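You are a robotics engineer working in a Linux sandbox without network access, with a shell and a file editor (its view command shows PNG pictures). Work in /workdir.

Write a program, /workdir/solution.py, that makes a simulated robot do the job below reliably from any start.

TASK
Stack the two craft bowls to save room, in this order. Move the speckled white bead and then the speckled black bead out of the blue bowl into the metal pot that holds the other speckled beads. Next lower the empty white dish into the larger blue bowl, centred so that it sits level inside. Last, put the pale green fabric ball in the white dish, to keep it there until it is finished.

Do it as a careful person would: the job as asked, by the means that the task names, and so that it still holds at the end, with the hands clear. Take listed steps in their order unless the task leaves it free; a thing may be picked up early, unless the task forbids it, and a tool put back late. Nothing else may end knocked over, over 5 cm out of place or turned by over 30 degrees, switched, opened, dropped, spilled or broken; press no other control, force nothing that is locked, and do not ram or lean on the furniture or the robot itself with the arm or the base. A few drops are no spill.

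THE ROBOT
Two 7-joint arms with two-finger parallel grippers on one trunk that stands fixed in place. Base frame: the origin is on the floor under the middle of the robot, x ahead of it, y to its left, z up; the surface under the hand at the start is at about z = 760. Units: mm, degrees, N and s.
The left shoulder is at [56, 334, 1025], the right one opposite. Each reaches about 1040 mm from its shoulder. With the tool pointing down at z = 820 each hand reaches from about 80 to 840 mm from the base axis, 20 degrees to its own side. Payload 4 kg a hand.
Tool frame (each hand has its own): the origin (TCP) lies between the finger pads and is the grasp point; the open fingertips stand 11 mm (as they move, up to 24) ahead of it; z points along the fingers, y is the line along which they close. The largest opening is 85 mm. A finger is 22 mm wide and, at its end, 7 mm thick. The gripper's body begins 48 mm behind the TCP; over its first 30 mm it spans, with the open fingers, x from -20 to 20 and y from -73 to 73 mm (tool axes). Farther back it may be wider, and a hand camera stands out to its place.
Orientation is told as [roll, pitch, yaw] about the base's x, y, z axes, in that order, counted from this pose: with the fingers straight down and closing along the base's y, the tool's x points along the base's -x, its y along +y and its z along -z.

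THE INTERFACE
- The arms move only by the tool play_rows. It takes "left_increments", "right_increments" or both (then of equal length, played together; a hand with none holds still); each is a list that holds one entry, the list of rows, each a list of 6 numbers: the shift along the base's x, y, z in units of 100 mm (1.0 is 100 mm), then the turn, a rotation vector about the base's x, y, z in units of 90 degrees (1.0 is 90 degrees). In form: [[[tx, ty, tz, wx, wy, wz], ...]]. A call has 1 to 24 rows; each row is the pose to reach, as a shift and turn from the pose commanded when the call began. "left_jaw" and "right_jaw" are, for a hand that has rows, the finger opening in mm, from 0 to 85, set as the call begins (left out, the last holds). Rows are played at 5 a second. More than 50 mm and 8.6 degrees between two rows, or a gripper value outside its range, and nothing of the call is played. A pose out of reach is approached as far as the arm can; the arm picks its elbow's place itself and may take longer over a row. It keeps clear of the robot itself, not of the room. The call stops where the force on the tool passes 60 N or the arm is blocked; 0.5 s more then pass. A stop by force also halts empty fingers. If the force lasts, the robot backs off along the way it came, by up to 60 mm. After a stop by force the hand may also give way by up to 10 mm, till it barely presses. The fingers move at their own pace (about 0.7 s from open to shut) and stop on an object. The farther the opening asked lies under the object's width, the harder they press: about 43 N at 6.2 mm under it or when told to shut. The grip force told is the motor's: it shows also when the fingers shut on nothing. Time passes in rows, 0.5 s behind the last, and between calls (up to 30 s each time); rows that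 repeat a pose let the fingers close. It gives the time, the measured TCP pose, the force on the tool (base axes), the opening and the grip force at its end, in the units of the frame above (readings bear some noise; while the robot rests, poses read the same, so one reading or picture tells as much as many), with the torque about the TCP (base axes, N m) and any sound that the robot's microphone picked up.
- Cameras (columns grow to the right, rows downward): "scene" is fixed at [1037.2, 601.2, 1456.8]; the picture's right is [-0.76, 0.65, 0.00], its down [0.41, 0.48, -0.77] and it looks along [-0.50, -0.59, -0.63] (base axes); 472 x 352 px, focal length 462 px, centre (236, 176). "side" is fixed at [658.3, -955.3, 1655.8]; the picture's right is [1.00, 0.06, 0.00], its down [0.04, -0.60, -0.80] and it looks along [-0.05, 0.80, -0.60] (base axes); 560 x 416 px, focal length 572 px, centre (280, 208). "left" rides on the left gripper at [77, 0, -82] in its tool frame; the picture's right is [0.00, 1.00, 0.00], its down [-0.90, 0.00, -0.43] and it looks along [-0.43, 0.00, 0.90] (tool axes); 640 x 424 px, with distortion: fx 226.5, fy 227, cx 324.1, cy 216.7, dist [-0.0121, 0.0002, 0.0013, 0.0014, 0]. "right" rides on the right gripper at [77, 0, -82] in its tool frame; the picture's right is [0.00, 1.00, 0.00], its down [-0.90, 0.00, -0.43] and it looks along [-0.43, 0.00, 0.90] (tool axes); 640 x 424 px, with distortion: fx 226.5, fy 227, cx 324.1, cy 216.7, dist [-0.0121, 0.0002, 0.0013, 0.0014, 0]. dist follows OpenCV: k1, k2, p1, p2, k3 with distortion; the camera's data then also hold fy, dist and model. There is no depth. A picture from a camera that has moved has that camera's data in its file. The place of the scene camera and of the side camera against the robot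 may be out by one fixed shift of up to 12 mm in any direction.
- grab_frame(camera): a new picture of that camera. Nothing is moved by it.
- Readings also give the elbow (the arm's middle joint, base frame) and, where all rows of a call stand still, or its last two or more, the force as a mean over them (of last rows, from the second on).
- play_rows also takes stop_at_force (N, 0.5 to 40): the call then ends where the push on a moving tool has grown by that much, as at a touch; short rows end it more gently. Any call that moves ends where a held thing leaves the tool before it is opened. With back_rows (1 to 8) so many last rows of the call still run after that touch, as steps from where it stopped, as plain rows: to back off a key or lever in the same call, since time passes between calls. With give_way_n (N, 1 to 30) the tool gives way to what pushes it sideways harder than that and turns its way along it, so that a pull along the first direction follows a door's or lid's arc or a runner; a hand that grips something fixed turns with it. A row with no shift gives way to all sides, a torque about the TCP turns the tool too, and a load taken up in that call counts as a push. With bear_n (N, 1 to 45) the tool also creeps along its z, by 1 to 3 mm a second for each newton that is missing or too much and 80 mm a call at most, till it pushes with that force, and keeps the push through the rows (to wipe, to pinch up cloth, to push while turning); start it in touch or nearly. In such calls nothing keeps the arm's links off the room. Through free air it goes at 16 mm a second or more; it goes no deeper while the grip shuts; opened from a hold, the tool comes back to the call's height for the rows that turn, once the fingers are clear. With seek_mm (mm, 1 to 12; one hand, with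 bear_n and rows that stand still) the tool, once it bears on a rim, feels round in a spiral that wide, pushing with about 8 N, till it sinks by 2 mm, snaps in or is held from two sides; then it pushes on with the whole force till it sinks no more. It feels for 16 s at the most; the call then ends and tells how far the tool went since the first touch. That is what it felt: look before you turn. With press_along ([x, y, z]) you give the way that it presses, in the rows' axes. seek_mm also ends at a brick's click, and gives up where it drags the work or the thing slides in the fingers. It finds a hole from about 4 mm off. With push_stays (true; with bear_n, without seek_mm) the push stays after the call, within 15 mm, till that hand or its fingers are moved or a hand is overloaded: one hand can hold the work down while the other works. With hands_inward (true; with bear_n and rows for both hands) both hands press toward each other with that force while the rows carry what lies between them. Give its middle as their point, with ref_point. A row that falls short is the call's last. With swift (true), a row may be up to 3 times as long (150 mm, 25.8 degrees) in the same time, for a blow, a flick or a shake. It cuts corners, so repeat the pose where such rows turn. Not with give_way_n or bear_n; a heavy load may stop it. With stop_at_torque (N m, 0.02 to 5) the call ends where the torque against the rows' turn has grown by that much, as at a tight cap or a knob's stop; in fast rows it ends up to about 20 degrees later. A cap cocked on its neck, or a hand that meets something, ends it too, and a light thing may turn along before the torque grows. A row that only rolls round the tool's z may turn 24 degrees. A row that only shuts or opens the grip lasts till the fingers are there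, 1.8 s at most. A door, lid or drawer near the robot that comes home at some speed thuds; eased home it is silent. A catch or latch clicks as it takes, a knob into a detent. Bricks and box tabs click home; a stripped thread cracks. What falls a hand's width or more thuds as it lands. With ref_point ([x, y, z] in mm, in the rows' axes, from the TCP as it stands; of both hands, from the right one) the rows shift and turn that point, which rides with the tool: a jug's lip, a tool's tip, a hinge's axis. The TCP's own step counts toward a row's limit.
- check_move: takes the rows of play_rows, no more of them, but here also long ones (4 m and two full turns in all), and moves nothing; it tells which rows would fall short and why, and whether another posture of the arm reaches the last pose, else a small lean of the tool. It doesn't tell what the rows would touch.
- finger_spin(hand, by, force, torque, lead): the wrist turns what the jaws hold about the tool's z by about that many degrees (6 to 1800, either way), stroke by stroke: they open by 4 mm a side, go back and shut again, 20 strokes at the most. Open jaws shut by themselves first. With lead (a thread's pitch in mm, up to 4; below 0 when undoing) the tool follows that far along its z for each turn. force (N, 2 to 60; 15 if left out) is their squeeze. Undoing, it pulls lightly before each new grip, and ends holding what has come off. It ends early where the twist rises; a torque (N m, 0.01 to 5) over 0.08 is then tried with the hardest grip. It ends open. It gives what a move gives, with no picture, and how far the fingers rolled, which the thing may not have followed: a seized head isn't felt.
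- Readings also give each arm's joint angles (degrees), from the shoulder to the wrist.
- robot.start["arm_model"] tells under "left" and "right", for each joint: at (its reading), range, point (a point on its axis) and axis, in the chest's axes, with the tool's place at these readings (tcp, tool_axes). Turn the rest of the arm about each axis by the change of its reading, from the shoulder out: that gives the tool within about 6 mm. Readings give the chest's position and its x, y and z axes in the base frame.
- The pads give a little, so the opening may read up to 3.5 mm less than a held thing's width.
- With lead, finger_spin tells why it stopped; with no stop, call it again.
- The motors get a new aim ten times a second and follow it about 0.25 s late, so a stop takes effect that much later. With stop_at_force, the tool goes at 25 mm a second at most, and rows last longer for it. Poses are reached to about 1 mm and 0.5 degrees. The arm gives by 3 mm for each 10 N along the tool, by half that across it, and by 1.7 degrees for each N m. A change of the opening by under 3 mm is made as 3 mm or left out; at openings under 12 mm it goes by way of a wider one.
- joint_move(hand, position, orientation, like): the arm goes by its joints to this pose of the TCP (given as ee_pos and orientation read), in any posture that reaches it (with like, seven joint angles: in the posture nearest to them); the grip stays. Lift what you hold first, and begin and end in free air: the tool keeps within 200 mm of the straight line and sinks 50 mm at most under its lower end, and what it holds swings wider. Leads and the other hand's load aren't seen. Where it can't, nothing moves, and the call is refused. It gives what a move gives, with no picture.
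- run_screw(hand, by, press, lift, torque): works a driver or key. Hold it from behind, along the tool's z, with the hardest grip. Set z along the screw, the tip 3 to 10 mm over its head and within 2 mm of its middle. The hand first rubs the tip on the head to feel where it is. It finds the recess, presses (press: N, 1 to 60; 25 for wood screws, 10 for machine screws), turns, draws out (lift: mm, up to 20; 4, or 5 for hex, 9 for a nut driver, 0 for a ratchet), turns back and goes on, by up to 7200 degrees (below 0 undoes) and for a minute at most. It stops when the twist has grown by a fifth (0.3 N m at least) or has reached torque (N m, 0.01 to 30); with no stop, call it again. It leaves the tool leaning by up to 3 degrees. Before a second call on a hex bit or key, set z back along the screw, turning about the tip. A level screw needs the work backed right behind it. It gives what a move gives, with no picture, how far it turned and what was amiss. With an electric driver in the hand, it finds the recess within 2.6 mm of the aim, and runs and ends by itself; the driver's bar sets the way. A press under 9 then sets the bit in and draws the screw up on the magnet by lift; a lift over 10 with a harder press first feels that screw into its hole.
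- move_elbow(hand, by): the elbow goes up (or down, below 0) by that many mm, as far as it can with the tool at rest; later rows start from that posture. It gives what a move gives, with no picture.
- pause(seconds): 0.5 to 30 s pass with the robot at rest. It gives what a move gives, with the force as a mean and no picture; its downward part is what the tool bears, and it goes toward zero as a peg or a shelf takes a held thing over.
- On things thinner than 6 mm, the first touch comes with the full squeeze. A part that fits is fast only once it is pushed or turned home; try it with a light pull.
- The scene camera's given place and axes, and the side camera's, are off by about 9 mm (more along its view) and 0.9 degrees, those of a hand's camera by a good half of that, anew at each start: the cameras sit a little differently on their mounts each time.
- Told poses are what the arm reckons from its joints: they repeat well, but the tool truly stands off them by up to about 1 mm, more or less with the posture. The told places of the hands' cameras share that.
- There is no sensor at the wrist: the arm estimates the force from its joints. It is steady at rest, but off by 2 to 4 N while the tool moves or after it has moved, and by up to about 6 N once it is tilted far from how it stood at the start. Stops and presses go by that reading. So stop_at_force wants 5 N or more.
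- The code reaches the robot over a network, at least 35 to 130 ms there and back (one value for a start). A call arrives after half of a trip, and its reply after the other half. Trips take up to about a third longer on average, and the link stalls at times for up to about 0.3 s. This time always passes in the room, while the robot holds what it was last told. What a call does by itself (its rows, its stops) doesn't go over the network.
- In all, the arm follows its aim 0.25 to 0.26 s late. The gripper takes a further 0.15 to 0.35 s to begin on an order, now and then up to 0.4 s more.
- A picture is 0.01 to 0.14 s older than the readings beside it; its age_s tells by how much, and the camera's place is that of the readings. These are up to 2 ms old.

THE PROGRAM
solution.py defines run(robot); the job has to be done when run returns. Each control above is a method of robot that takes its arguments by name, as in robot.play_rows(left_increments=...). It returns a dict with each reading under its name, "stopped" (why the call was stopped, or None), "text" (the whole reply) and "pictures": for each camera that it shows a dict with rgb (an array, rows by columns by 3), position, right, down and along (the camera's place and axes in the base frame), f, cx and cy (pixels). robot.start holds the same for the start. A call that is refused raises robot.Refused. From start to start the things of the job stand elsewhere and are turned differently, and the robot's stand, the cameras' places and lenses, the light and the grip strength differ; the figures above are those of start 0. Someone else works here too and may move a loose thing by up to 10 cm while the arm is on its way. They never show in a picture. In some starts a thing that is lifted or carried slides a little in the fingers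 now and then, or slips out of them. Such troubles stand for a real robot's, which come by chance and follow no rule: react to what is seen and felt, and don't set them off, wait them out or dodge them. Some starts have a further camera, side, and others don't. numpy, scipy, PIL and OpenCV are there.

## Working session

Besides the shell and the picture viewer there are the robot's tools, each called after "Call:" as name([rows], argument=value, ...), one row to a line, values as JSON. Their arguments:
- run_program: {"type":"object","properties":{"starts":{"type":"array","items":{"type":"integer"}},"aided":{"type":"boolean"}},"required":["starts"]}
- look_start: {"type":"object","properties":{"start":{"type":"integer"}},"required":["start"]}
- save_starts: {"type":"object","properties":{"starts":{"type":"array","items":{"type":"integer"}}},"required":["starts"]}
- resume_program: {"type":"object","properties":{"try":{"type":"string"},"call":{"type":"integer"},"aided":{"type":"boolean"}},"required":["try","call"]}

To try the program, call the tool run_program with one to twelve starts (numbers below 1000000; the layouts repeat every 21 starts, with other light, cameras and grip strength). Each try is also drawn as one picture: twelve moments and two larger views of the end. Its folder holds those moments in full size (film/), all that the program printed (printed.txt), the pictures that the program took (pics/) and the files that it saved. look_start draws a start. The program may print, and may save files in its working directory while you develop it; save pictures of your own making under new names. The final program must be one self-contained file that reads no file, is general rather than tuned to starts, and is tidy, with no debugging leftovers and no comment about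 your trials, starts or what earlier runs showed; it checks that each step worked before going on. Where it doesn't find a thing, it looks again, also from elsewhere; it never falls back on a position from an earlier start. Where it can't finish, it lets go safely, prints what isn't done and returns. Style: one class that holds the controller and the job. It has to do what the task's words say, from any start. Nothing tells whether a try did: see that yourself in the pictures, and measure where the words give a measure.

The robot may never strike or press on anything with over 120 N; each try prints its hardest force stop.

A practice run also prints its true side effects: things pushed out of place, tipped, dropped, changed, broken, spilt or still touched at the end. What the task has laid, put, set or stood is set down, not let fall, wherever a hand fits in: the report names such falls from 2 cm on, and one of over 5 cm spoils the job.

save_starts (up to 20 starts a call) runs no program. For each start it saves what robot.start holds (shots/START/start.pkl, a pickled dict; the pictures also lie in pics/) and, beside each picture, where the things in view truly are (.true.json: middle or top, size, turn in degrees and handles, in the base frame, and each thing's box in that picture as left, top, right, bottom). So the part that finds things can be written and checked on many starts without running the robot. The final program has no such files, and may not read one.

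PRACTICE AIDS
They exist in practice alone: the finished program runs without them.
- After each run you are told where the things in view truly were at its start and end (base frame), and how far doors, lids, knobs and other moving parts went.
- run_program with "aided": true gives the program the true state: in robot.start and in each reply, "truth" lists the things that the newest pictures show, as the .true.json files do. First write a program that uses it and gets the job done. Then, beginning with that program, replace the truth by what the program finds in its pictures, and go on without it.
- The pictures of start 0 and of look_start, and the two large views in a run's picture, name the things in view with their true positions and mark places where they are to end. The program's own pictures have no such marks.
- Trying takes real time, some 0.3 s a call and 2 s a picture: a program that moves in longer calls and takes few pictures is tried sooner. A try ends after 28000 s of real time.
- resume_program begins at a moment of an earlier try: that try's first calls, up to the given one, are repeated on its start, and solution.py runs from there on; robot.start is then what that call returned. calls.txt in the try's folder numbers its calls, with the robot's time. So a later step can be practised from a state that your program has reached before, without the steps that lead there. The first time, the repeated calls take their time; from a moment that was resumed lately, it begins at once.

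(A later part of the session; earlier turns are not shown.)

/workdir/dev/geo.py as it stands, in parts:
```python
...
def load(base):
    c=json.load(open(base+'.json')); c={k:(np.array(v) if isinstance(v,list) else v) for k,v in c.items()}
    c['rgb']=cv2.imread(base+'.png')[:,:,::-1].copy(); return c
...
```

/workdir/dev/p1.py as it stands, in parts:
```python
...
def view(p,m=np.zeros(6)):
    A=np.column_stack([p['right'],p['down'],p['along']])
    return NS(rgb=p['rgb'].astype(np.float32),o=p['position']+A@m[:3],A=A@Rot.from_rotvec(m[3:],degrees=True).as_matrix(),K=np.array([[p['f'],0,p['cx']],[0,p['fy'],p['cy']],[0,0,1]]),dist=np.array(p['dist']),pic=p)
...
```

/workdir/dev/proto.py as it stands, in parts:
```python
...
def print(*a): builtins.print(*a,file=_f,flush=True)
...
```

```bash
cd /workdir; cat dev/p1.py; cat dev/geo.py; cat dev/ml.py; cat dev/m.py
```

```text
import sys,glob,pickle; sys.path.insert(0,'dev')
import numpy as np, cv2
from types import SimpleNamespace as NS
from scipy.spatial.transform import Rotation as Rot
from scipy.optimize import least_squares
from scipy.ndimage import gaussian_filter1d
np.set_printoptions(precision=2,suppress=True,linewidth=220)
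def view(p,m=np.zeros(6)):
    A=np.column_stack([p['right'],p['down'],p['along']])
    return NS(rgb=p['rgb'].astype(np.float32),o=p['position']+A@m[:3],A=A@Rot.from_rotvec(m[3:],degrees=True).as_matrix(),K=np.array([[p['f'],0,p['cx']],[0,p['fy'],p['cy']],[0,0,1]]),dist=np.array(p['dist']),pic=p)
def proj(v,P):
    d=(P-v.o)@v.A; x=d[...,0]/d[...,2]; y=d[...,1]/d[...,2]
    k1,k2,p1,p2,k3=v.dist; r2=x*x+y*y; g=1+k1*r2+k2*r2*r2
    x,y=x*g+2*p1*x*y+p2*(r2+2*x*x), y*g+p1*(r2+2*y*y)+2*p2*x*y
    return np.stack([v.K[0,0]*x+v.K[0,2],v.K[1,1]*y+v.K[1,2]],-1)
def samp(v,P): return cv2.remap(v.rgb,proj(v,P).astype(np.float32),None,cv2.INTER_CUBIC)
F={'scrap bowl':lambda c:c[...,2]-c[...,0],'sorting dish':lambda c:c.min(-1),'pot of finished beads':lambda c:-c[...,2]}
def edges(v,c,R,f,span):
    a=np.linspace(0,2*np.pi,120,endpoint=False); u=np.stack([np.cos(a),np.sin(a),0*a],1); r=R+np.arange(-span,span+.01,.2)
    g=-gaussian_filter1d(f(samp(v,c+u[:,None]*r[None,:,None])),3,axis=1,order=1)
    k=g.argmax(1); P=c+u*r[k][:,None]
    return (P-v.o)@v.A
def resid(v,d,c,R):
    w=d@v.A.T; t=(c[2]-v.o[2])/w[:,2]; P=v.o+w*t[:,None]
    return (np.linalg.norm(P[:,:2]-c[:2],axis=1)-R)*226/(t*d[:,2])
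def calib(es,c0,R=61.3,free=True,bias=False):
    m=np.zeros(6); c=c0.copy(); f=F['scrap bowl']
    for span in (16,5,3):
        ds=[edges(view(e['pic'],m),c,R,f,span) for e in es]
        def fun(x):
            return np.concatenate([resid(view2(e['pic'],x[:6]),d,x[6:9],R)-x[9] for e,d in zip(es,ds)]+[x[:3]/6,x[3:6]/.6,[(x[8]-801.5)*(0.05 if free else 30),x[9]*(1 if bias else 100)]])
        s=least_squares(fun,np.r_[m,c,0],loss='cauchy',f_scale=0.7); m=s.x[:6]; c=s.x[6:9]
    return m,c,np.median(abs(s.fun)),s.x[9]
def view2(p,m):
    A=np.column_stack([p['right'],p['down'],p['along']])
    return NS(o=p['position']+A@m[:3],A=A@Rot.from_rotvec(m[3:],degrees=True).as_matrix())
T=lambda e,n:np.array([t['centre'] for t in e['truth'] if t['name']==n][0])
if __name__=='__main__':
  cal={}
  for r in sorted(glob.glob('runs/007*')):
    L=pickle.load(open(r+'/log.pkl','rb'))
    for h in('left','right'):
        es=[e for e in L if e['tag']=='calib' and e['cam']==h]; b=T(es[0],'scrap bowl'); b[2]=801.5
        m,c,e,_=calib(es,b); m2,c2,e2,_=calib(es,b,free=False)
        print(r[9:],h[0],m,c-b,'%.2f'%e,'|',m2,c2-b,'%.2f'%e2); cal[r,h]=m2
    o=''
    for tag,n,R,z in(('dish','sorting dish',49.5,790),('pot','pot of finished beads',55,820),('afterpot','pot of finished beads',55,820),('predish','sorting dish',49.5,790),('survey','pot of finished beads',55,820)):
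        e=[e for e in L if e['tag']==tag][-1]; v=view(e['pic'],cal[r,'left']); c0=T(e,n); c0[2]=z
        d=edges(v,c0,R,F[n],6); s=least_squares(lambda x:resid(v,d,np.r_[x[:2],z],x[2]),np.r_[c0[:2],R],loss='cauchy',f_scale=.7)
        o+=f' {tag}{s.x-np.r_[c0[:2],0]}'
    print('     ',o)
  pickle.dump(cal,open('dev/cal.pkl','wb'))
import json, cv2, numpy as np
def load(base):
    c=json.load(open(base+'.json')); c={k:(np.array(v) if isinstance(v,list) else v) for k,v in c.items()}
    c['rgb']=cv2.imread(base+'.png')[:,:,::-1].copy(); return c
def proj(c,P):
    d=np.asarray(P,float)-c['position']; x=d@c['right']; y=d@c['down']; z=d@c['along']
    x=x/z;y=y/z
    if 'dist' in c:
        k1,k2,p1,p2,k3=c['dist']; r2=x*x+y*y; g=1+k1*r2+k2*r2*r2+k3*r2**3
        x,y=x*g+2*p1*x*y+p2*(r2+2*x*x), y*g+p1*(r2+2*y*y)+2*p2*x*y
    return np.stack([c['f']*x+c['cx'],c.get('fy',c['f'])*y+c['cy']],-1)
def circ(c,r,z,n=200):
    a=np.linspace(0,2*np.pi,n); return np.stack([c[0]+r*np.cos(a),c[1]+r*np.sin(a),np.full(n,z)],1)
import sys, cv2, numpy as np, pickle
out='dev/m1.png'; run=sys.argv[1]; n=int(sys.argv[2]); tags=sys.argv[3:]
L=pickle.load(open(f'{run}/log.pkl','rb'))
ims=[]
for i,e in enumerate(L):
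    if e['tag'] in tags or str(i) in tags:
        im=e['pic']['rgb'][:,:,::-1].copy(); cv2.putText(im,f"{i} {e['tag']}",(5,20),0,0.6,(0,255,255),2); ims.append(im)
h=max(i.shape[0] for i in ims); w=max(i.shape[1] for i in ims)
ims=[cv2.copyMakeBorder(i,0,h-i.shape[0],0,w-i.shape[1],0) for i in ims]
while len(ims)%n: ims.append(np.zeros_like(ims[0]))
cv2.imwrite(out,np.vstack([np.hstack(ims[i:i+n]) for i in range(0,len(ims),n)]))
import sys, cv2, numpy as np, os
out=sys.argv[1]; n=int(sys.argv[2]); fs=sys.argv[3:]
ims=[]
for f in fs:
    im=cv2.imread(f); cv2.putText(im,os.path.basename(f)[:-4],(5,20),0,0.6,(0,255,255),2); ims.append(im)
h=max(i.shape[0] for i in ims); w=max(i.shape[1] for i in ims)
ims=[cv2.copyMakeBorder(i,0,h-i.shape[0],0,w-i.shape[1],0) for i in ims]
while len(ims)%n: ims.append(np.zeros_like(ims[0]))
cv2.imwrite(out,np.vstack([np.hstack(ims[i:i+n]) for i in range(0,len(ims),n)]))
```

```bash
cd /workdir; python dev/ml.py runs/007_start4 3 0 1 7 8 9 10 11 12 13; python - <<'E'
import pickle
L=pickle.load(open('runs/007_start4/log.pkl','rb'))
print([(i,e['tag']) for i,e in enumerate(L)])
for t in L[0]['truth']: print(t)
print({k:v for k,v in L[0]['pic'].items() if k!='rgb'})
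E
```

```text
[(0, 'survey'), (1, 'survey'), (2, 'calib'), (3, 'calib'), (4, 'calib'), (5, 'calib'), (6, 'calib'), (7, 'bowl'), (8, 'prebead'), (9, 'atbead'), (10, 'gripbead'), (11, 'liftbead'), (12, 'pot'), (13, 'inpot'), (14, 'afterpot'), (15, 'bowl'), (16, 'prebead'), (17, 'atbead'), (18, 'gripbead'), (19, 'liftbead'), (20, 'pot'), (21, 'inpot'), (22, 'afterpot'), (23, 'dish'), (24, 'predish'), (25, 'atdish'), (26, 'gripdish'), (27, 'lift1'), (28, 'lift2'), (29, 'overbowl'), (30, 'overbowl2'), (31, 'overbowl3'), (32, 'inbowl'), (33, 'released'), (34, 'out'), (35, 'check'), (36, 'calib'), (37, 'calib'), (38, 'calib'), (39, 'calib'), (40, 'calib'), (41, 'ballfar'), (42, 'ballfar'), (43, 'preball'), (44, 'preball'), (45, 'atball'), (46, 'gripball'), (47, 'liftball'), (48, 'overdish'), (49, 'overdish'), (50, 'indish'), (51, 'done'), (52, 'end')]
{'name': 'finished fabric bead', 'centre': [570.0, -32.0, 780.0], 'size': [26.0, 26.0, 25.0], 'yaw': -90.0, 'tilt': 0, 'foot_top_z': [767.0, 792.0]}
{'name': 'pot of finished beads', 'centre': [718.0, 348.0, 790.0], 'size': [122.0, 148.0, 61.0], 'yaw': 167.0, 'tilt': 0, 'foot_top_z': [760.0, 821.0]}
{'name': 'finished fabric bead', 'centre': [570.0, -68.0, 780.0], 'size': [26.0, 26.0, 25.0], 'yaw': -90.0, 'tilt': 0, 'foot_top_z': [767.0, 792.0]}
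{'name': 'sorting dish', 'centre': [740.0, 151.0, 776.0], 'size': [100.0, 98.0, 31.0], 'yaw': 2.0, 'tilt': 0, 'foot_top_z': [760.0, 791.0]}
{'name': 'scrap bowl', 'centre': [570.0, -50.0, 782.0], 'size': [124.0, 121.0, 43.0], 'yaw': -90.0, 'tilt': 0, 'foot_top_z': [760.0, 803.0]}
{'name': 'fabric ball', 'centre': [855.0, -270.0, 781.0], 'size': [34.0, 36.0, 30.0], 'yaw': -90.0, 'tilt': 0, 'foot_top_z': [766.0, 796.0]}
{'name': 'bail of the pot of finished beads', 'centre': [669.0, 360.0, 822.0], 'handles': [[642.0, 366.0, 822.0]], 'moves': 'turns', 'axis': [0.23, 0.97, 0.0], 'pivot': [726.0, 346.0, 819.0], 'now': -0.0, 'shut_open': [0.0, 165.0]}
{'name': 'finished fabric bead', 'centre': [707.0, 322.0, 777.0], 'size': [26.0, 26.0, 25.0], 'yaw': 67.0, 'tilt': 0, 'foot_top_z': [764.0, 789.0]}
{'name': 'finished fabric bead', 'centre': [690.0, 345.0, 777.0], 'size': [26.0, 26.0, 25.0], 'yaw': 67.0, 'tilt': 0, 'foot_top_z': [764.0, 789.0]}
{'name': 'finished fabric bead', 'centre': [718.0, 348.0, 777.0], 'size': [26.0, 26.0, 25.0], 'yaw': 67.0, 'tilt': 0, 'foot_top_z': [764.0, 789.0]}
{'name': 'finished fabric bead', 'centre': [735.0, 325.0, 777.0], 'size': [26.0, 26.0, 25.0], 'yaw': 67.0, 'tilt': 0, 'foot_top_z': [764.0, 789.0]}
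{'name': 'finished fabric bead', 'centre': [701.0, 371.0, 777.0], 'size': [26.0, 26.0, 25.0], 'yaw': 67.0, 'tilt': 0, 'foot_top_z': [764.0, 789.0]}
{'name': 'finished fabric bead', 'centre': [747.0, 351.0, 777.0], 'size': [26.0, 26.0, 25.0], 'yaw': 67.0, 'tilt': 0, 'foot_top_z': [764.0, 789.0]}
{'name': 'finished fabric bead', 'centre': [730.0, 374.0, 777.0], 'size': [26.0, 26.0, 25.0], 'yaw': 67.0, 'tilt': 0, 'foot_top_z': [764.0, 789.0]}
{'position': array([ 561.3,  201.4, 1129.2]), 'right': array([ 0.0058, -1.    ,  0.0084]), 'down': array([-0.9999, -0.0057,  0.0111]), 'along': array([-0.0111, -0.0084, -0.9999]), 'f': 226.5, 'cx': 324.1, 'cy': 216.7, 'fy': 227.0, 'dist': array([-0.0121,  0.0002,  0.0013,  0.0014,  0.    ]), 'model': 'radial', 'age_s': 0.045}
```

View /workdir/dev/m1.png

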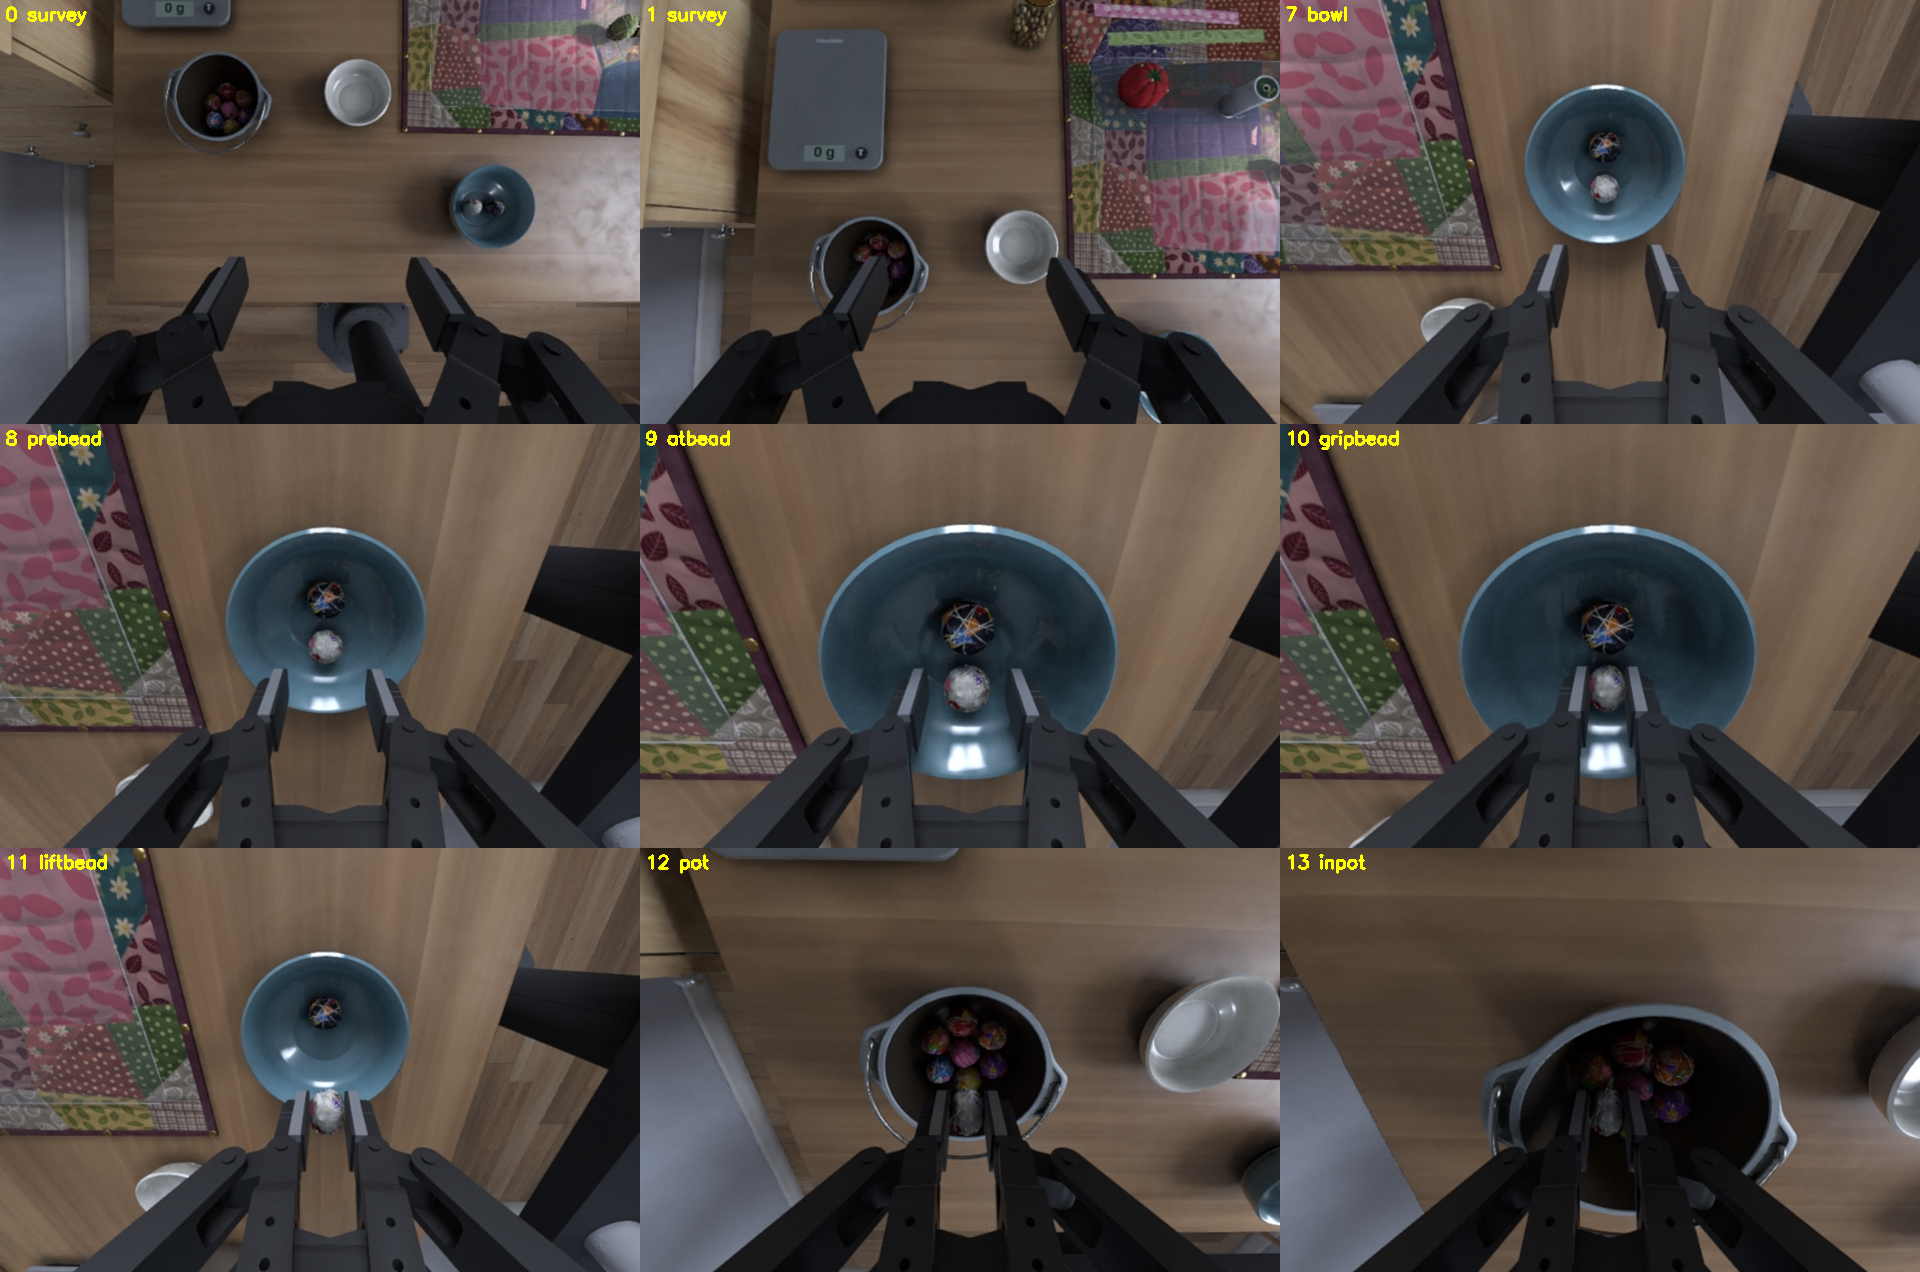

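```bash
cd /workdir; python dev/ml.py runs/007_start4 3 23 28 30 35 41 43 44 48 51
```

```text
(no output)
```

View /workdir/dev/m1.png

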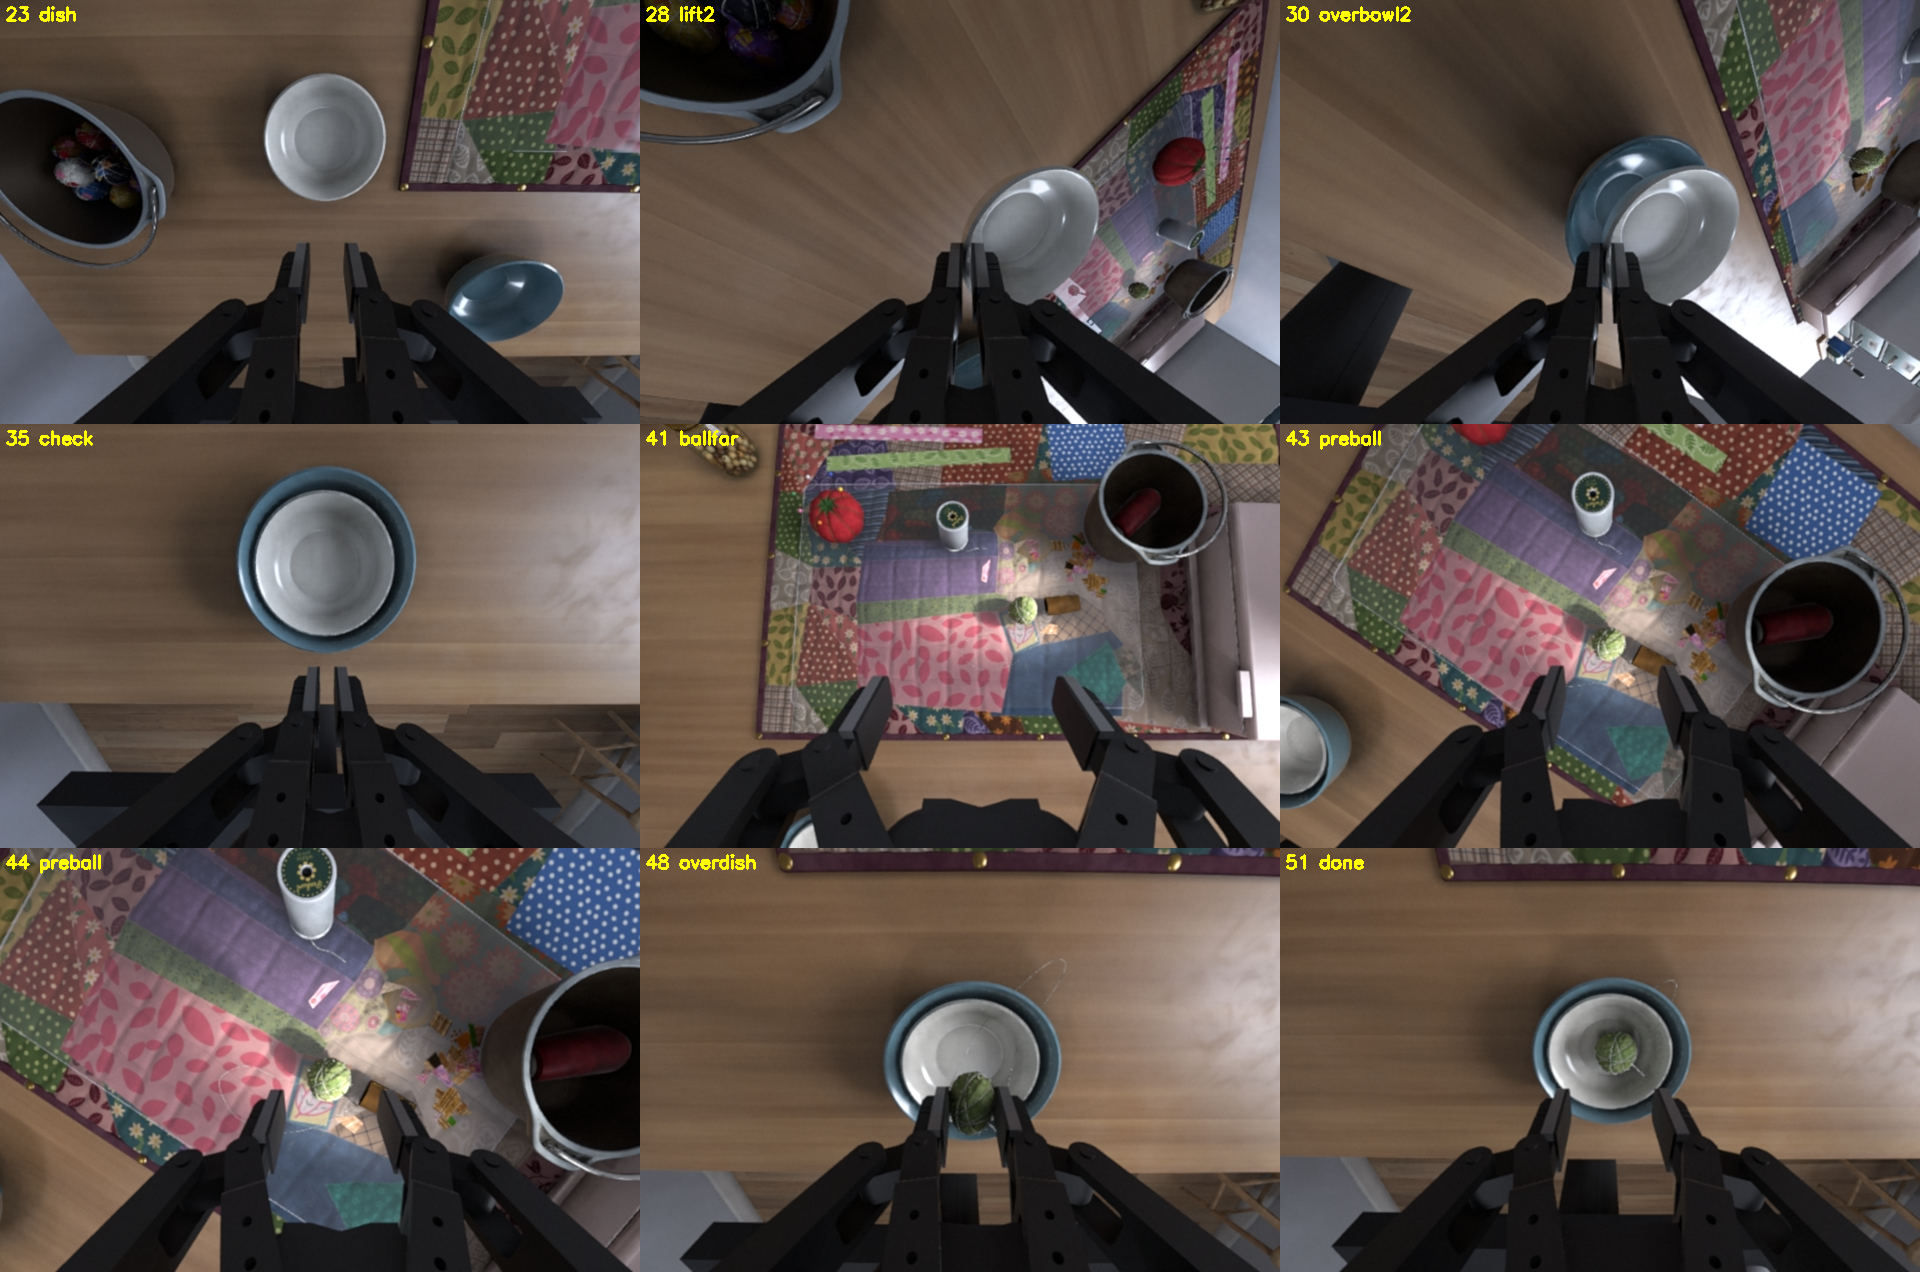

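```bash
cd /workdir; cat > dev/see.py <<'E'
from types import SimpleNamespace
import cv2
import numpy as np
from scipy.ndimage import gaussian_filter1d
from scipy.optimize import least_squares
from scipy.spatial.transform import Rotation

class See:
    RIMS = {"bowl": (61.5, 43.0), "dish": (49.8, 30.5), "pot": (56.7, 60.0)}
    def __init__(self):
        self.mount={'left':np.zeros(6),'right':np.zeros(6)}
    def make_view(self, hand, picture, width):
        rgb = picture["rgb"].astype(np.float32)
        rows, cols = np.indices(rgb.shape[:2])
        below = rows - picture["cy"] - 14
        free = (below < 0) | (abs(cols - picture["cx"]) > width + 30 + 1.35 * below)
        log = np.log(cv2.GaussianBlur(rgb, (0, 0), 0.8) + 12)
        slope = (cv2.Sobel(log, cv2.CV_32F, 1, 0) + 1j * cv2.Sobel(log, cv2.CV_32F, 0, 1)) / 8
        grain = (slope ** 2).sum(-1) / ((abs(slope) ** 2).sum(-1) + 0.03 ** 2)
        return SimpleNamespace(
            hand=hand, picture=picture, rgb=rgb, log=log, free=free.astype(np.float32),
            grain=np.dstack([grain.real, grain.imag]).astype(np.float32))

    def camera(self, view, mount=None):
        mount = self.mount[view.hand] if mount is None else mount
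        told = np.column_stack([view.picture[k] for k in ("right", "down", "along")])
        return (view.picture["position"] + told @ mount[:3],
                told @ Rotation.from_rotvec(mount[3:], degrees=True).as_matrix())

    def project(self, view, points):
        origin, axes = self.camera(view)
        picture = view.picture
        local = ((points - origin) @ axes).astype(np.float32)
        depth = np.maximum(local[..., 2], 1)
        x, y = np.clip(local[..., 0] / depth, -3, 3), np.clip(local[..., 1] / depth, -3, 3)
        k1, k2, p1, p2 = map(float, picture["dist"][:4])
        rr = x * x + y * y
        gain = 1 + k1 * rr + k2 * rr * rr
        return np.stack([
            picture["f"] * (x * gain + 2 * p1 * x * y + p2 * (rr + 2 * x * x)) + picture["cx"],
            picture["fy"] * (y * gain + p1 * (rr + 2 * y * y) + 2 * p2 * x * y) + picture["cy"]], -1)

    @staticmethod
    def sample(image, pixels):
        flat = pixels.reshape(-1, 2).astype(np.float32)
        block = np.pad(flat, ((0, -len(flat) % 512), (0, 0))).reshape(-1, 512, 2)
        values = cv2.remap(image, block, None, cv2.INTER_LINEAR).reshape(-1, *image.shape[2:])
        return values[:len(flat)].reshape(*pixels.shape[:-1], *image.shape[2:])

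    @staticmethod
    def spokes(count, tilt=(0, 0)):
        angles = np.arange(count) * 2 * np.pi / count
        flat = np.stack([np.cos(angles), np.sin(angles), 0 * angles], 1)
        return Rotation.from_rotvec([*tilt, 0], degrees=True).apply(flat)

    @staticmethod
    def grid(centre, reach, step, z):
        steps = np.arange(-reach, reach + step / 2, step)
        x, y = np.meshgrid(centre[0] + steps, centre[1] + steps)
        return np.stack([x.ravel(), y.ravel(), np.full(x.size, z)], 1)

    @staticmethod
    def peaks(points, scores, apart, count):
        best = []
        scores = scores.copy()
        while len(best) < count and len(scores) and scores.max() > -np.inf:
            best.append(scores.argmax())
            scores[np.linalg.norm(points - points[best[-1]], axis=1) < apart] = -np.inf
        return best

    @staticmethod
    def mark(kind, colour):
        if kind == "bowl":
            return colour[..., 2] - colour[..., 0]
        return colour.min(-1) if kind == "dish" else -colour[..., 2]

    def rim_guesses(self, view, kind, centres):
        radius = self.RIMS[kind][0]
        centres = centres[self.sample(view.free, self.project(view, centres)) > 0.5]
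        if not len(centres): return []
        mark = self.mark(kind, view.log)
        inner, outer = (self.project(view, centres[:, None] + self.spokes(24) * r) for r in (radius - 6, radius + 7))
        seen = self.sample(view.free, inner) * self.sample(view.free, outer) > 0.99
        step = np.tanh((self.sample(mark, inner) - self.sample(mark, outer)) / 0.4)
        scores = (step * seen).sum(1) / np.maximum(seen.sum(1), 18)
        return [(centres[i],scores[i]) for i in self.peaks(centres, scores, 30, 4) if scores[i] > 0.3]

    def rim_rays(self, view, kind, centre, tilt, span):
        spokes = self.spokes(120, tilt)
        radii = self.RIMS[kind][0] + np.arange(-span, span + 0.1, 0.2)
        pixels = self.project(view, centre + spokes[:, None] * radii[:, None])
        profile = self.mark(kind, self.sample(view.rgb, pixels))
        at = gaussian_filter1d(profile, 3, axis=1, order=1, mode="nearest").argmin(1)
        seen = self.sample(view.free, pixels).min(1) > 0.99
        origin, axes = self.camera(view)
        return ((centre + spokes * radii[at, None] - origin) @ axes)[seen]

    def rim_misses(self, view, rays, kind, centre, tilt, mount):
        origin, axes = self.camera(view, mount)
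        normal = Rotation.from_rotvec([*tilt, 0], degrees=True).as_matrix()[:, 2]
        ways = rays @ axes.T
        hits = origin + ways * ((centre - origin) @ normal / (ways @ normal))[:, None]
        return np.linalg.norm(hits - centre, axis=1) - self.RIMS[kind][0]

    def fit_rim(self, views, kind, centre, tilt=(0, 0), tilts=False, mounts=False, spans=(12, 5, 2.5)):
        hand = views[0].hand
        state = np.r_[centre, tilt, self.mount[hand]].astype(float)
        loose = np.r_[[True] * 3, [tilts] * 2, [mounts] * 6]
        prior = np.r_[centre, tilt, np.zeros(6)]
        spread = np.r_[[30.0] * 3, [10.0] * 2, [6.0] * 3, [0.6] * 3]
        for span in spans:
            rays = [self.rim_rays(v, kind, state[:3], state[3:5], span) for v in views]
            if min(map(len, rays)) < 50:
                return None

            def misses(values):
                state[loose] = values
                return np.concatenate([self.rim_misses(v, r, kind, state[:3], state[3:5], state[5:]) for v, r in zip(views, rays)])

            def cost(values):
                miss = misses(values)
                soft = span / 6
                return np.r_[np.sign(miss) * np.sqrt(np.log1p((miss / soft) ** 2)), ((state - prior) / spread)[loose]]
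            miss = misses(least_squares(cost, state[loose]).x)
            self.mount[hand] = state[5:].copy()
        return SimpleNamespace(centre=state[:3], tilt=state[3:5], match=np.mean(abs(miss) < 0.8), seen=len(miss)/120/len(views))
E
cat > dev/t1.py <<'E'
import sys,glob,pickle,time; sys.path.insert(0,'dev')
from see import *
np.set_printoptions(precision=1,suppress=True,linewidth=220)
N={'bowl':'scrap bowl','dish':'sorting dish','pot':'pot of finished beads','ball':'fabric ball'}
def T(e,k):
    t=[t for t in e['truth'] if t['name']==N[k]]
    return np.r_[t[0]['centre'][:2],t[0]['foot_top_z'][1]] if t else None
if __name__=='__main__':
  cal={}
  for r in sorted(glob.glob('runs/007*')):
    L=pickle.load(open(r+'/log.pkl','rb')); s=See()
    for h in('left','right'):
        es=[e for e in L if e['tag']=='calib' and e['cam']==h]; b=T(es[0],'bowl'); t0=time.time()
        vs=[s.make_view(h,e['pic'],e['read'][h+'_width']) for e in es]
        g=s.rim_guesses(vs[0],'bowl',s.grid(b+[30,20,0],300,5,803))
        f=s.fit_rim(vs[:1],'bowl',g[0][0]); o=[np.round([x[1] for x in g],2)*10,f.centre-b,round(f.match,2)]
        f=s.fit_rim(vs,'bowl',g[0][0],mounts=True,spans=(16,6,2.5))
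        print(r[9:],h[0],*o,s.mount[h],f.centre-b,round(f.match,2),round(f.seen,2),'%.1fs'%(time.time()-t0))
    cal[r]=s.mount
  pickle.dump(cal,open('dev/cal.pkl','wb'))
E
python dev/t1.py
```

```text
start10 l [7.7 4.1 3.9 3.3] [-2.6  1.  10.2] 0.86 [ 4.4 -2.1  9.5  0.1 -0.4 -0.3] [-0.2 -1.6  1.4] 0.92 0.76 0.3s
start10 r [7.8 4.3 3.7 3.4] [ 5.9 -2.4  4.8] 0.87 [-0.3  3.3  2.2 -0.5 -0.5 -0.1] [0.4 0.1 2.1] 0.92 0.77 0.3s
start12 l [6.9 5.4 4.  3.7] [-2.3 -0.7 -3.6] 1.0 [-3.4 -6.7 -5.9 -0.9  0.9  0.2] [ 0.2 -1.4  1.4] 1.0 0.81 0.3s
start12 r [7.8 4.1 3.9 3. ] [ 0.9 -6.2  1.8] 1.0 [-3.6 -1.7 -0.8 -0.5 -0.7  0.6] [0.2 0.7 1.3] 1.0 0.81 0.2s
start13 l [7.9 4.5 4.  3. ] [ 4.1 -1.5 -5.7] 0.85 [-1.6  2.5 -6.4 -0.2  0.1 -0.1] [ 0.5 -0.6  1. ] 0.92 0.83 0.3s
start13 r [7.7 4.5 4.2 4. ] [  4.3  -3.6 -10.5] 0.86 [ -0.5   3.5 -10.9  -0.3  -0.4   0. ] [-0.9 -1.4  0.4] 0.93 0.83 0.3s
start18 l [7.9 4.2 3.6 3.5] [ 9.4 -2.4 10.5] 0.87 [-0.7  6.8  8.9 -0.4 -0.3  0. ] [ 0.8 -0.2  1.4] 0.94 0.76 0.2s
start18 r [7.1 4.2 3.6 3.1] [-2.6  2.6  4.7] 0.93 [ 3.3 -2.1  3.4 -0.   0.1  0. ] [-0.8 -1.   1. ] 0.97 0.8 0.2s
start3 l [6.9 4.5 3.8] [-1.2  1.9 -2.7] 0.87 [ 2.7 -2.8 -4.6 -0.3 -0.1 -0.2] [ 0.3 -0.7  0.9] 0.93 0.82 0.3s
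start3 r [7.7 4.5 3.9] [-3.1 -1.7 -7.7] 0.86 [-1.5 -3.5 -8.3 -0.   0.1  0.3] [ 0.1 -0.8  0.9] 0.92 0.81 0.2s
start4 l [8.  4.6 3.4 3.4] [ 4.5 -1.  -1.5] 1.0 [-1.8 -0.3 -3.4 -0.8 -0.   0.2] [1.1 0.6 0.5] 0.99 0.82 0.2s
start4 r [7.8 4.8 3.5] [ 4.5 -4.7  0.1] 1.0 [-4.   3.6 -2.3 -0.4  0.  -0.1] [-0.6 -1.   0.9] 1.0 0.8 0.2s
start6 l [7.9 4.2 3.5] [-1.4  6.6 15.4] 1.0 [ 6.1  1.2 13.7  0.6  0.3 -0.2] [ 0.6 -0.7  0.2] 1.0 0.75 0.2s
start6 r [7.9 4.1 3.3] [ 0.6 -5.9  2.4] 1.0 [-3.5 -1.2 -0.  -0.3 -0.6  0.1] [0.4 0.2 0.9] 1.0 0.82 0.2s
start7 l [8.  4.2 3.6 3.3] [ 0.5 -0.1  4.3] 0.87 [ 0.1 -2.6  4.  -0.4 -0.   0.1] [ 0.8 -0.1  1. ] 0.94 0.78 0.2s
start7 r [7.8 4.4 3.8] [-0.6 -0.5  4.3] 0.89 [ 0.4  1.1  3.   0.2 -0.1 -0.2] [-0.6 -0.5  1. ] 0.96 0.78 0.2s
start8 l [7.5 4.6 3.6 3.5] [ 0.8 -0.9 -7.7] 0.92 [-2.5  1.3 -7.8  0.   0.4  0.3] [-0.6 -0.2  0. ] 0.99 0.82 0.2s
start8 r [7.8 4.8 3.3] [-2.3  2.4  0.5] 1.0 [ 0.1 -3.8 -1.7 -0.5  0.6  0.1] [-0.4 -0.4  0.6] 1.0 0.81 0.2s
start9 l [7.9 4.2 4.1 3.7] [ 5.3  4.1 10.6] 0.88 [ 4.6  3.4  9.5 -0.4 -0.2  0.7] [0.  0.4 1.4] 0.95 0.75 0.2s
start9 r [7.8 4.2 3.8] [ 2.6 -3.7 -6.6] 0.88 [ 0.5  0.4 -6.6 -0.2 -0.6  0.1] [ 1.  -1.1 -0.1] 0.91 0.83 0.2s
```

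```bash
cd /workdir; python - <<'E'
import glob,json,collections
c=collections.Counter()
for f in glob.glob('shots/*/pics/*scene.true.json'):
    d=json.load(open(f)); d=d if isinstance(d,list) else d.get('things',d)
    for t in d:
        if t['name'] in('scrap bowl','sorting dish','pot of finished beads','fabric ball'): c[t['name'],tuple(t['foot_top_z']),tuple(t['size'])]+=1
for k,v in sorted(c.items()): print(k,v)
E
cat > dev/t2.py <<'E'
import sys; sys.path.insert(0,'dev')
from t1 import *
cal=pickle.load(open('dev/cal.pkl','rb'))
rows=[]
for r in sorted(glob.glob('runs/007*')):
    L=pickle.load(open(r+'/log.pkl','rb')); s=See(); s.mount={k:v.copy() for k,v in cal[r].items()}
    for i,e in enumerate(L):
        if e['tag'] not in('survey','bowl','pot','afterpot','dish','check','ballfar','overdish','done','predish','liftbead'): continue
        h=e['cam']; v=s.make_view(h,e['pic'],e['read'][h+'_width'])
        for k,(R,H) in s.RIMS.items():
            t=T(e,k); z=760+H
            if k=='dish' and t is not None: z=t[2]
            o,A=s.camera(v); mid=o+A[:,2]*(z-o[2])/A[2,2]
            gs=s.rim_guesses(v,k,s.grid(mid,min(400,1.3*(o[2]-z)),5,z)); hit=False
            for g,sc in gs:
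                f=s.fit_rim([v],k,g)
                if f is None: continue
                ok=t is not None and np.linalg.norm((f.centre-t)[:2])<8; hit|=ok
                px=s.project(v,f.centre+s.spokes(48)*(R-(5 if k!='pot' else 8))); col=np.median(s.sample(v.log,px)[s.sample(v.free,px)>.99],0)
                px=s.project(v,f.centre+s.spokes(48)*(R+12)); out=np.median(s.sample(v.log,px)[s.sample(v.free,px)>.99],0)
                rows.append(dict(r=r[9:],i=i,tag=e['tag'],k=k,ok=ok,sc=sc,match=f.match,seen=f.seen,dz=f.centre[2]-z,err=f.centre-t if t is not None else None,c=f.centre,blue=col[2]-col[0],green=col[1]-(col[0]+col[2])/2,lum=col.mean(),rel=col.mean()-out.mean()))
            if not hit and t is not None:
                fr=s.sample(v.free,s.project(v,t+s.spokes(48)*R)).mean()
                if fr>.6: print('miss',r[9:],i,e['tag'],k,round(fr,2),len(gs))
pickle.dump(rows,open('dev/rows.pkl','wb'))
np.set_printoptions(precision=2)
for k in s.RIMS:
    for ok in(True,False):
        x=[q for q in rows if q['k']==k and q['ok']==ok]; print(k,ok,len(x))
        print('   ',*[f"{n}{np.percentile([q[n] for q in x],[0,5,50,95,100])}" for n in('sc','match','dz')]); print('   ',*[f"{n}{np.percentile([q[n] for q in x],[0,5,50,95,100])}" for n in('blue','green','lum','rel')])
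E
python dev/t2.py
```

```text
('fabric ball', (766.0, 796.0), (34.0, 36.0, 30.0)) 40
('pot of finished beads', (760.0, 821.0), (122.0, 148.0, 61.0)) 40
('scrap bowl', (760.0, 803.0), (124.0, 121.0, 43.0)) 40
('sorting dish', (760.0, 791.0), (100.0, 98.0, 31.0)) 40
miss start10 24 predish bowl 1.0 0
miss start10 24 predish dish 0.64 4
miss start12 24 predish bowl 1.0 0
miss start13 24 predish bowl 1.0 0
miss start13 24 predish pot 1.0 4
miss start18 24 predish bowl 1.0 0
miss start3 24 predish bowl 1.0 0
miss start6 24 predish bowl 1.0 0
miss start7 24 predish bowl 1.0 0
miss start7 24 predish dish 0.65 1
miss start8 24 predish bowl 1.0 0
bowl True 92
    sc[0.35 0.51 0.86 0.96 0.97] match[0.69 0.91 1.   1.   1.  ] dz[-2.77 -0.22  1.06  2.02  3.9 ]
    blue[0.05 0.1  0.3  0.48 0.56] green[0.01 0.03 0.06 0.1  0.11] lum[4.18 4.27 4.46 4.88 5.11] rel[-0.8  -0.54 -0.16  0.    0.1 ]
bowl False 247
    sc[0.3  0.31 0.35 0.58 0.77] match[0.26 0.29 0.39 0.85 0.95] dz[-39.54 -20.46   2.23  22.43  39.23]
    blue[-0.58 -0.48 -0.    0.39  0.64] green[-0.28 -0.23 -0.02  0.04  0.15] lum[3.2  3.71 4.46 4.92 5.26] rel[-1.67 -0.6   0.04  0.3   0.6 ]
dish True 75
    sc[0.46 0.5  0.74 0.97 0.99] match[0.54 0.73 0.88 1.   1.  ] dz[-8.08 -2.67 -0.76  2.12  3.14]
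    blue[-0.13 -0.13 -0.03  0.08  0.11] green[-0.02 -0.01  0.    0.03  0.03] lum[4.71 4.81 5.   5.33 5.58] rel[0.06 0.13 0.42 0.72 0.81]
dish False 546
    sc[0.3  0.31 0.41 0.52 0.64] match[0.25 0.31 0.39 0.48 0.68] dz[-34.06 -17.54   1.68  22.72  40.92]
    blue[-0.6  -0.48 -0.26  0.19  0.7 ] green[-0.44 -0.17 -0.01  0.06  0.2 ] lum[3.76 4.3  4.72 5.16 5.56] rel[-0.4   0.    0.17  0.41  1.11]
pot True 38
    sc[0.31 0.64 0.79 0.99 1.  ] match[0.46 1.   1.   1.   1.  ] dz[-5.31 -3.36 -0.1   1.78 42.06]
    blue[-0.52 -0.42 -0.27 -0.08 -0.07] green[-0.26 -0.13 -0.07  0.01  0.02] lum[2.85 2.86 3.09 3.74 3.86] rel[-1.67 -1.65 -1.35 -0.87 -0.74]
pot False 563
    sc[0.3  0.31 0.4  0.55 1.  ] match[0.26 0.31 0.39 0.61 1.  ] dz[-38.81 -10.15   4.26  23.76  65.01]
    blue[-0.68 -0.49 -0.29  0.11  0.41] green[-0.28 -0.12 -0.01  0.08  0.47] lum[2.85 3.46 4.42 4.94 5.27] rel[-1.59 -1.15 -0.18 -0.01  0.09]
```

```bash
cd /workdir; python - <<'E'
import pickle,numpy as np
np.set_printoptions(precision=0,suppress=True)
rows=pickle.load(open('dev/rows.pkl','rb'))
def show(q): print(q['r'],q['i'],q['tag'],q['k'],q['ok'],q['c'],*[f"{n} {q[n]:.2f}" for n in('sc','match','seen','dz','blue','green','lum','rel')])
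import collections
c=collections.Counter()
for q in rows:
    if not q['ok'] and q['match']>.6:
        c[q['k'],q['tag']]+=1
        if c[q['k'],q['tag']]<=3: show(q)
print(c)
for q in rows:
    if q['ok'] and (q['match']<.75 or abs(q['dz'])>4): show(q)
E
```

```text
start10 14 afterpot bowl False [927. 254. 820.] sc 0.36 match 0.90 seen 0.48 dz 17.28 blue 0.12 green -0.01 lum 4.04 rel -0.43
start10 14 afterpot pot False [932. 241. 845.] sc 0.45 match 0.73 seen 0.53 dz 25.21 blue -0.28 green 0.03 lum 4.61 rel 0.02
start10 41 ballfar pot False [ 972. -357.  824.] sc 1.00 match 1.00 seen 1.00 dz 4.26 blue -0.33 green -0.01 lum 3.09 rel -1.22
start10 42 ballfar pot False [ 972. -358.  824.] sc 1.00 match 1.00 seen 1.00 dz 3.83 blue -0.32 green -0.05 lum 3.11 rel -1.24
start12 14 afterpot bowl False [641. 418. 821.] sc 0.33 match 0.85 seen 0.61 dz 17.53 blue -0.02 green 0.01 lum 4.07 rel -0.29
start12 41 ballfar pot False [ 972. -356.  824.] sc 1.00 match 1.00 seen 1.00 dz 3.54 blue -0.23 green -0.01 lum 3.00 rel -1.11
start13 0 survey bowl False [546. 242. 822.] sc 0.54 match 0.85 seen 0.56 dz 18.69 blue 0.01 green -0.02 lum 4.46 rel 0.00
start13 0 survey pot False [520.  -6. 801.] sc 0.52 match 0.64 seen 0.57 dz -19.49 blue 0.24 green 0.05 lum 4.19 rel -0.91
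start13 14 afterpot bowl False [547. 241. 820.] sc 0.42 match 0.95 seen 0.63 dz 17.30 blue -0.07 green -0.05 lum 3.93 rel -0.53
start13 20 pot bowl False [547. 241. 820.] sc 0.44 match 0.93 seen 0.61 dz 16.97 blue -0.14 green -0.02 lum 4.00 rel -0.41
start13 35 check dish False [548. 234. 775.] sc 0.31 match 0.68 seen 0.68 dz -22.90 blue -0.33 green -0.02 lum 4.41 rel -0.01
start13 35 check pot False [521.   0. 803.] sc 0.36 match 0.68 seen 1.00 dz -17.02 blue 0.02 green 0.02 lum 4.54 rel -0.12
start18 0 survey bowl False [828. 242. 821.] sc 0.42 match 0.73 seen 0.56 dz 17.52 blue 0.02 green -0.02 lum 4.54 rel 0.20
start18 12 pot bowl False [829. 243. 821.] sc 0.36 match 0.88 seen 0.57 dz 17.94 blue -0.04 green -0.02 lum 3.89 rel -0.66
start18 12 pot pot False [831. 250. 845.] sc 0.40 match 0.72 seen 0.56 dz 24.55 blue -0.37 green -0.03 lum 3.24 rel -1.30
start18 20 pot bowl False [829. 243. 821.] sc 0.34 match 0.88 seen 0.57 dz 17.63 blue -0.06 green -0.04 lum 3.92 rel -0.62
start18 20 pot pot False [831. 250. 844.] sc 0.43 match 0.76 seen 0.55 dz 24.11 blue -0.36 green -0.01 lum 3.26 rel -1.28
start3 48 overdish dish False [578.   3. 797.] sc 0.42 match 0.60 seen 0.61 dz 5.85 blue 0.43 green 0.05 lum 4.54 rel 0.26
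start4 35 check pot False [569. -43. 819.] sc 0.36 match 0.61 seen 0.89 dz -1.01 blue 0.36 green 0.05 lum 4.25 rel -0.22
start7 0 survey pot False [521. -42. 815.] sc 0.57 match 0.75 seen 0.69 dz -4.75 blue 0.30 green 0.06 lum 4.13 rel -0.95
start7 1 survey bowl False [780. 173. 819.] sc 0.45 match 0.90 seen 0.57 dz 16.05 blue 0.06 green -0.01 lum 4.29 rel -0.07
start9 12 pot pot False [667. 340. 838.] sc 0.49 match 0.66 seen 0.69 dz 18.44 blue -0.46 green 0.01 lum 4.41 rel -0.02
start9 22 afterpot pot False [669. 341. 842.] sc 0.50 match 0.74 seen 0.58 dz 22.02 blue -0.39 green 0.00 lum 4.50 rel -0.02
Counter({('pot', 'ballfar'): 20, ('bowl', 'afterpot'): 8, ('bowl', 'pot'): 5, ('bowl', 'survey'): 3, ('pot', 'pot'): 3, ('pot', 'afterpot'): 2, ('pot', 'survey'): 2, ('pot', 'check'): 2, ('dish', 'check'): 1, ('dish', 'overdish'): 1})
start18 12 pot pot True [824. 241. 862.] sc 0.31 match 0.46 seen 0.51 dz 42.06 blue -0.27 green -0.01 lum 3.82 rel -0.74
start18 24 predish dish True [594. 167. 789.] sc 0.51 match 0.63 seen 0.70 dz -1.61 blue -0.11 green 0.01 lum 5.02 rel 0.34
start3 0 survey pot True [845. 260. 815.] sc 0.71 match 1.00 seen 0.60 dz -5.31 blue -0.08 green -0.26 lum 3.52 rel -0.91
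start3 24 predish dish True [501. 149. 783.] sc 0.53 match 0.54 seen 0.65 dz -8.08 blue 0.05 green 0.00 lum 5.10 rel 0.81
start3 48 overdish bowl True [571.  -0. 803.] sc 0.63 match 0.69 seen 0.54 dz 0.09 blue 0.48 green 0.06 lum 4.67 rel -0.10
start3 49 overdish bowl True [571.  -0. 803.] sc 0.63 match 0.71 seen 0.54 dz 0.25 blue 0.49 green 0.07 lum 4.76 rel -0.09
start3 51 done bowl True [570.  -1. 803.] sc 0.73 match 0.71 seen 0.65 dz 0.08 blue 0.50 green 0.06 lum 4.77 rel -0.13
start4 12 pot dish True [739. 149. 790.] sc 0.46 match 0.74 seen 0.86 dz -1.35 blue 0.06 green 0.00 lum 4.92 rel 0.19
start4 14 afterpot dish True [738. 146. 787.] sc 0.47 match 0.73 seen 0.76 dz -3.59 blue 0.06 green 0.00 lum 4.97 rel 0.20
start4 20 pot dish True [739. 149. 790.] sc 0.47 match 0.69 seen 0.86 dz -0.93 blue 0.06 green -0.00 lum 4.92 rel 0.19
```

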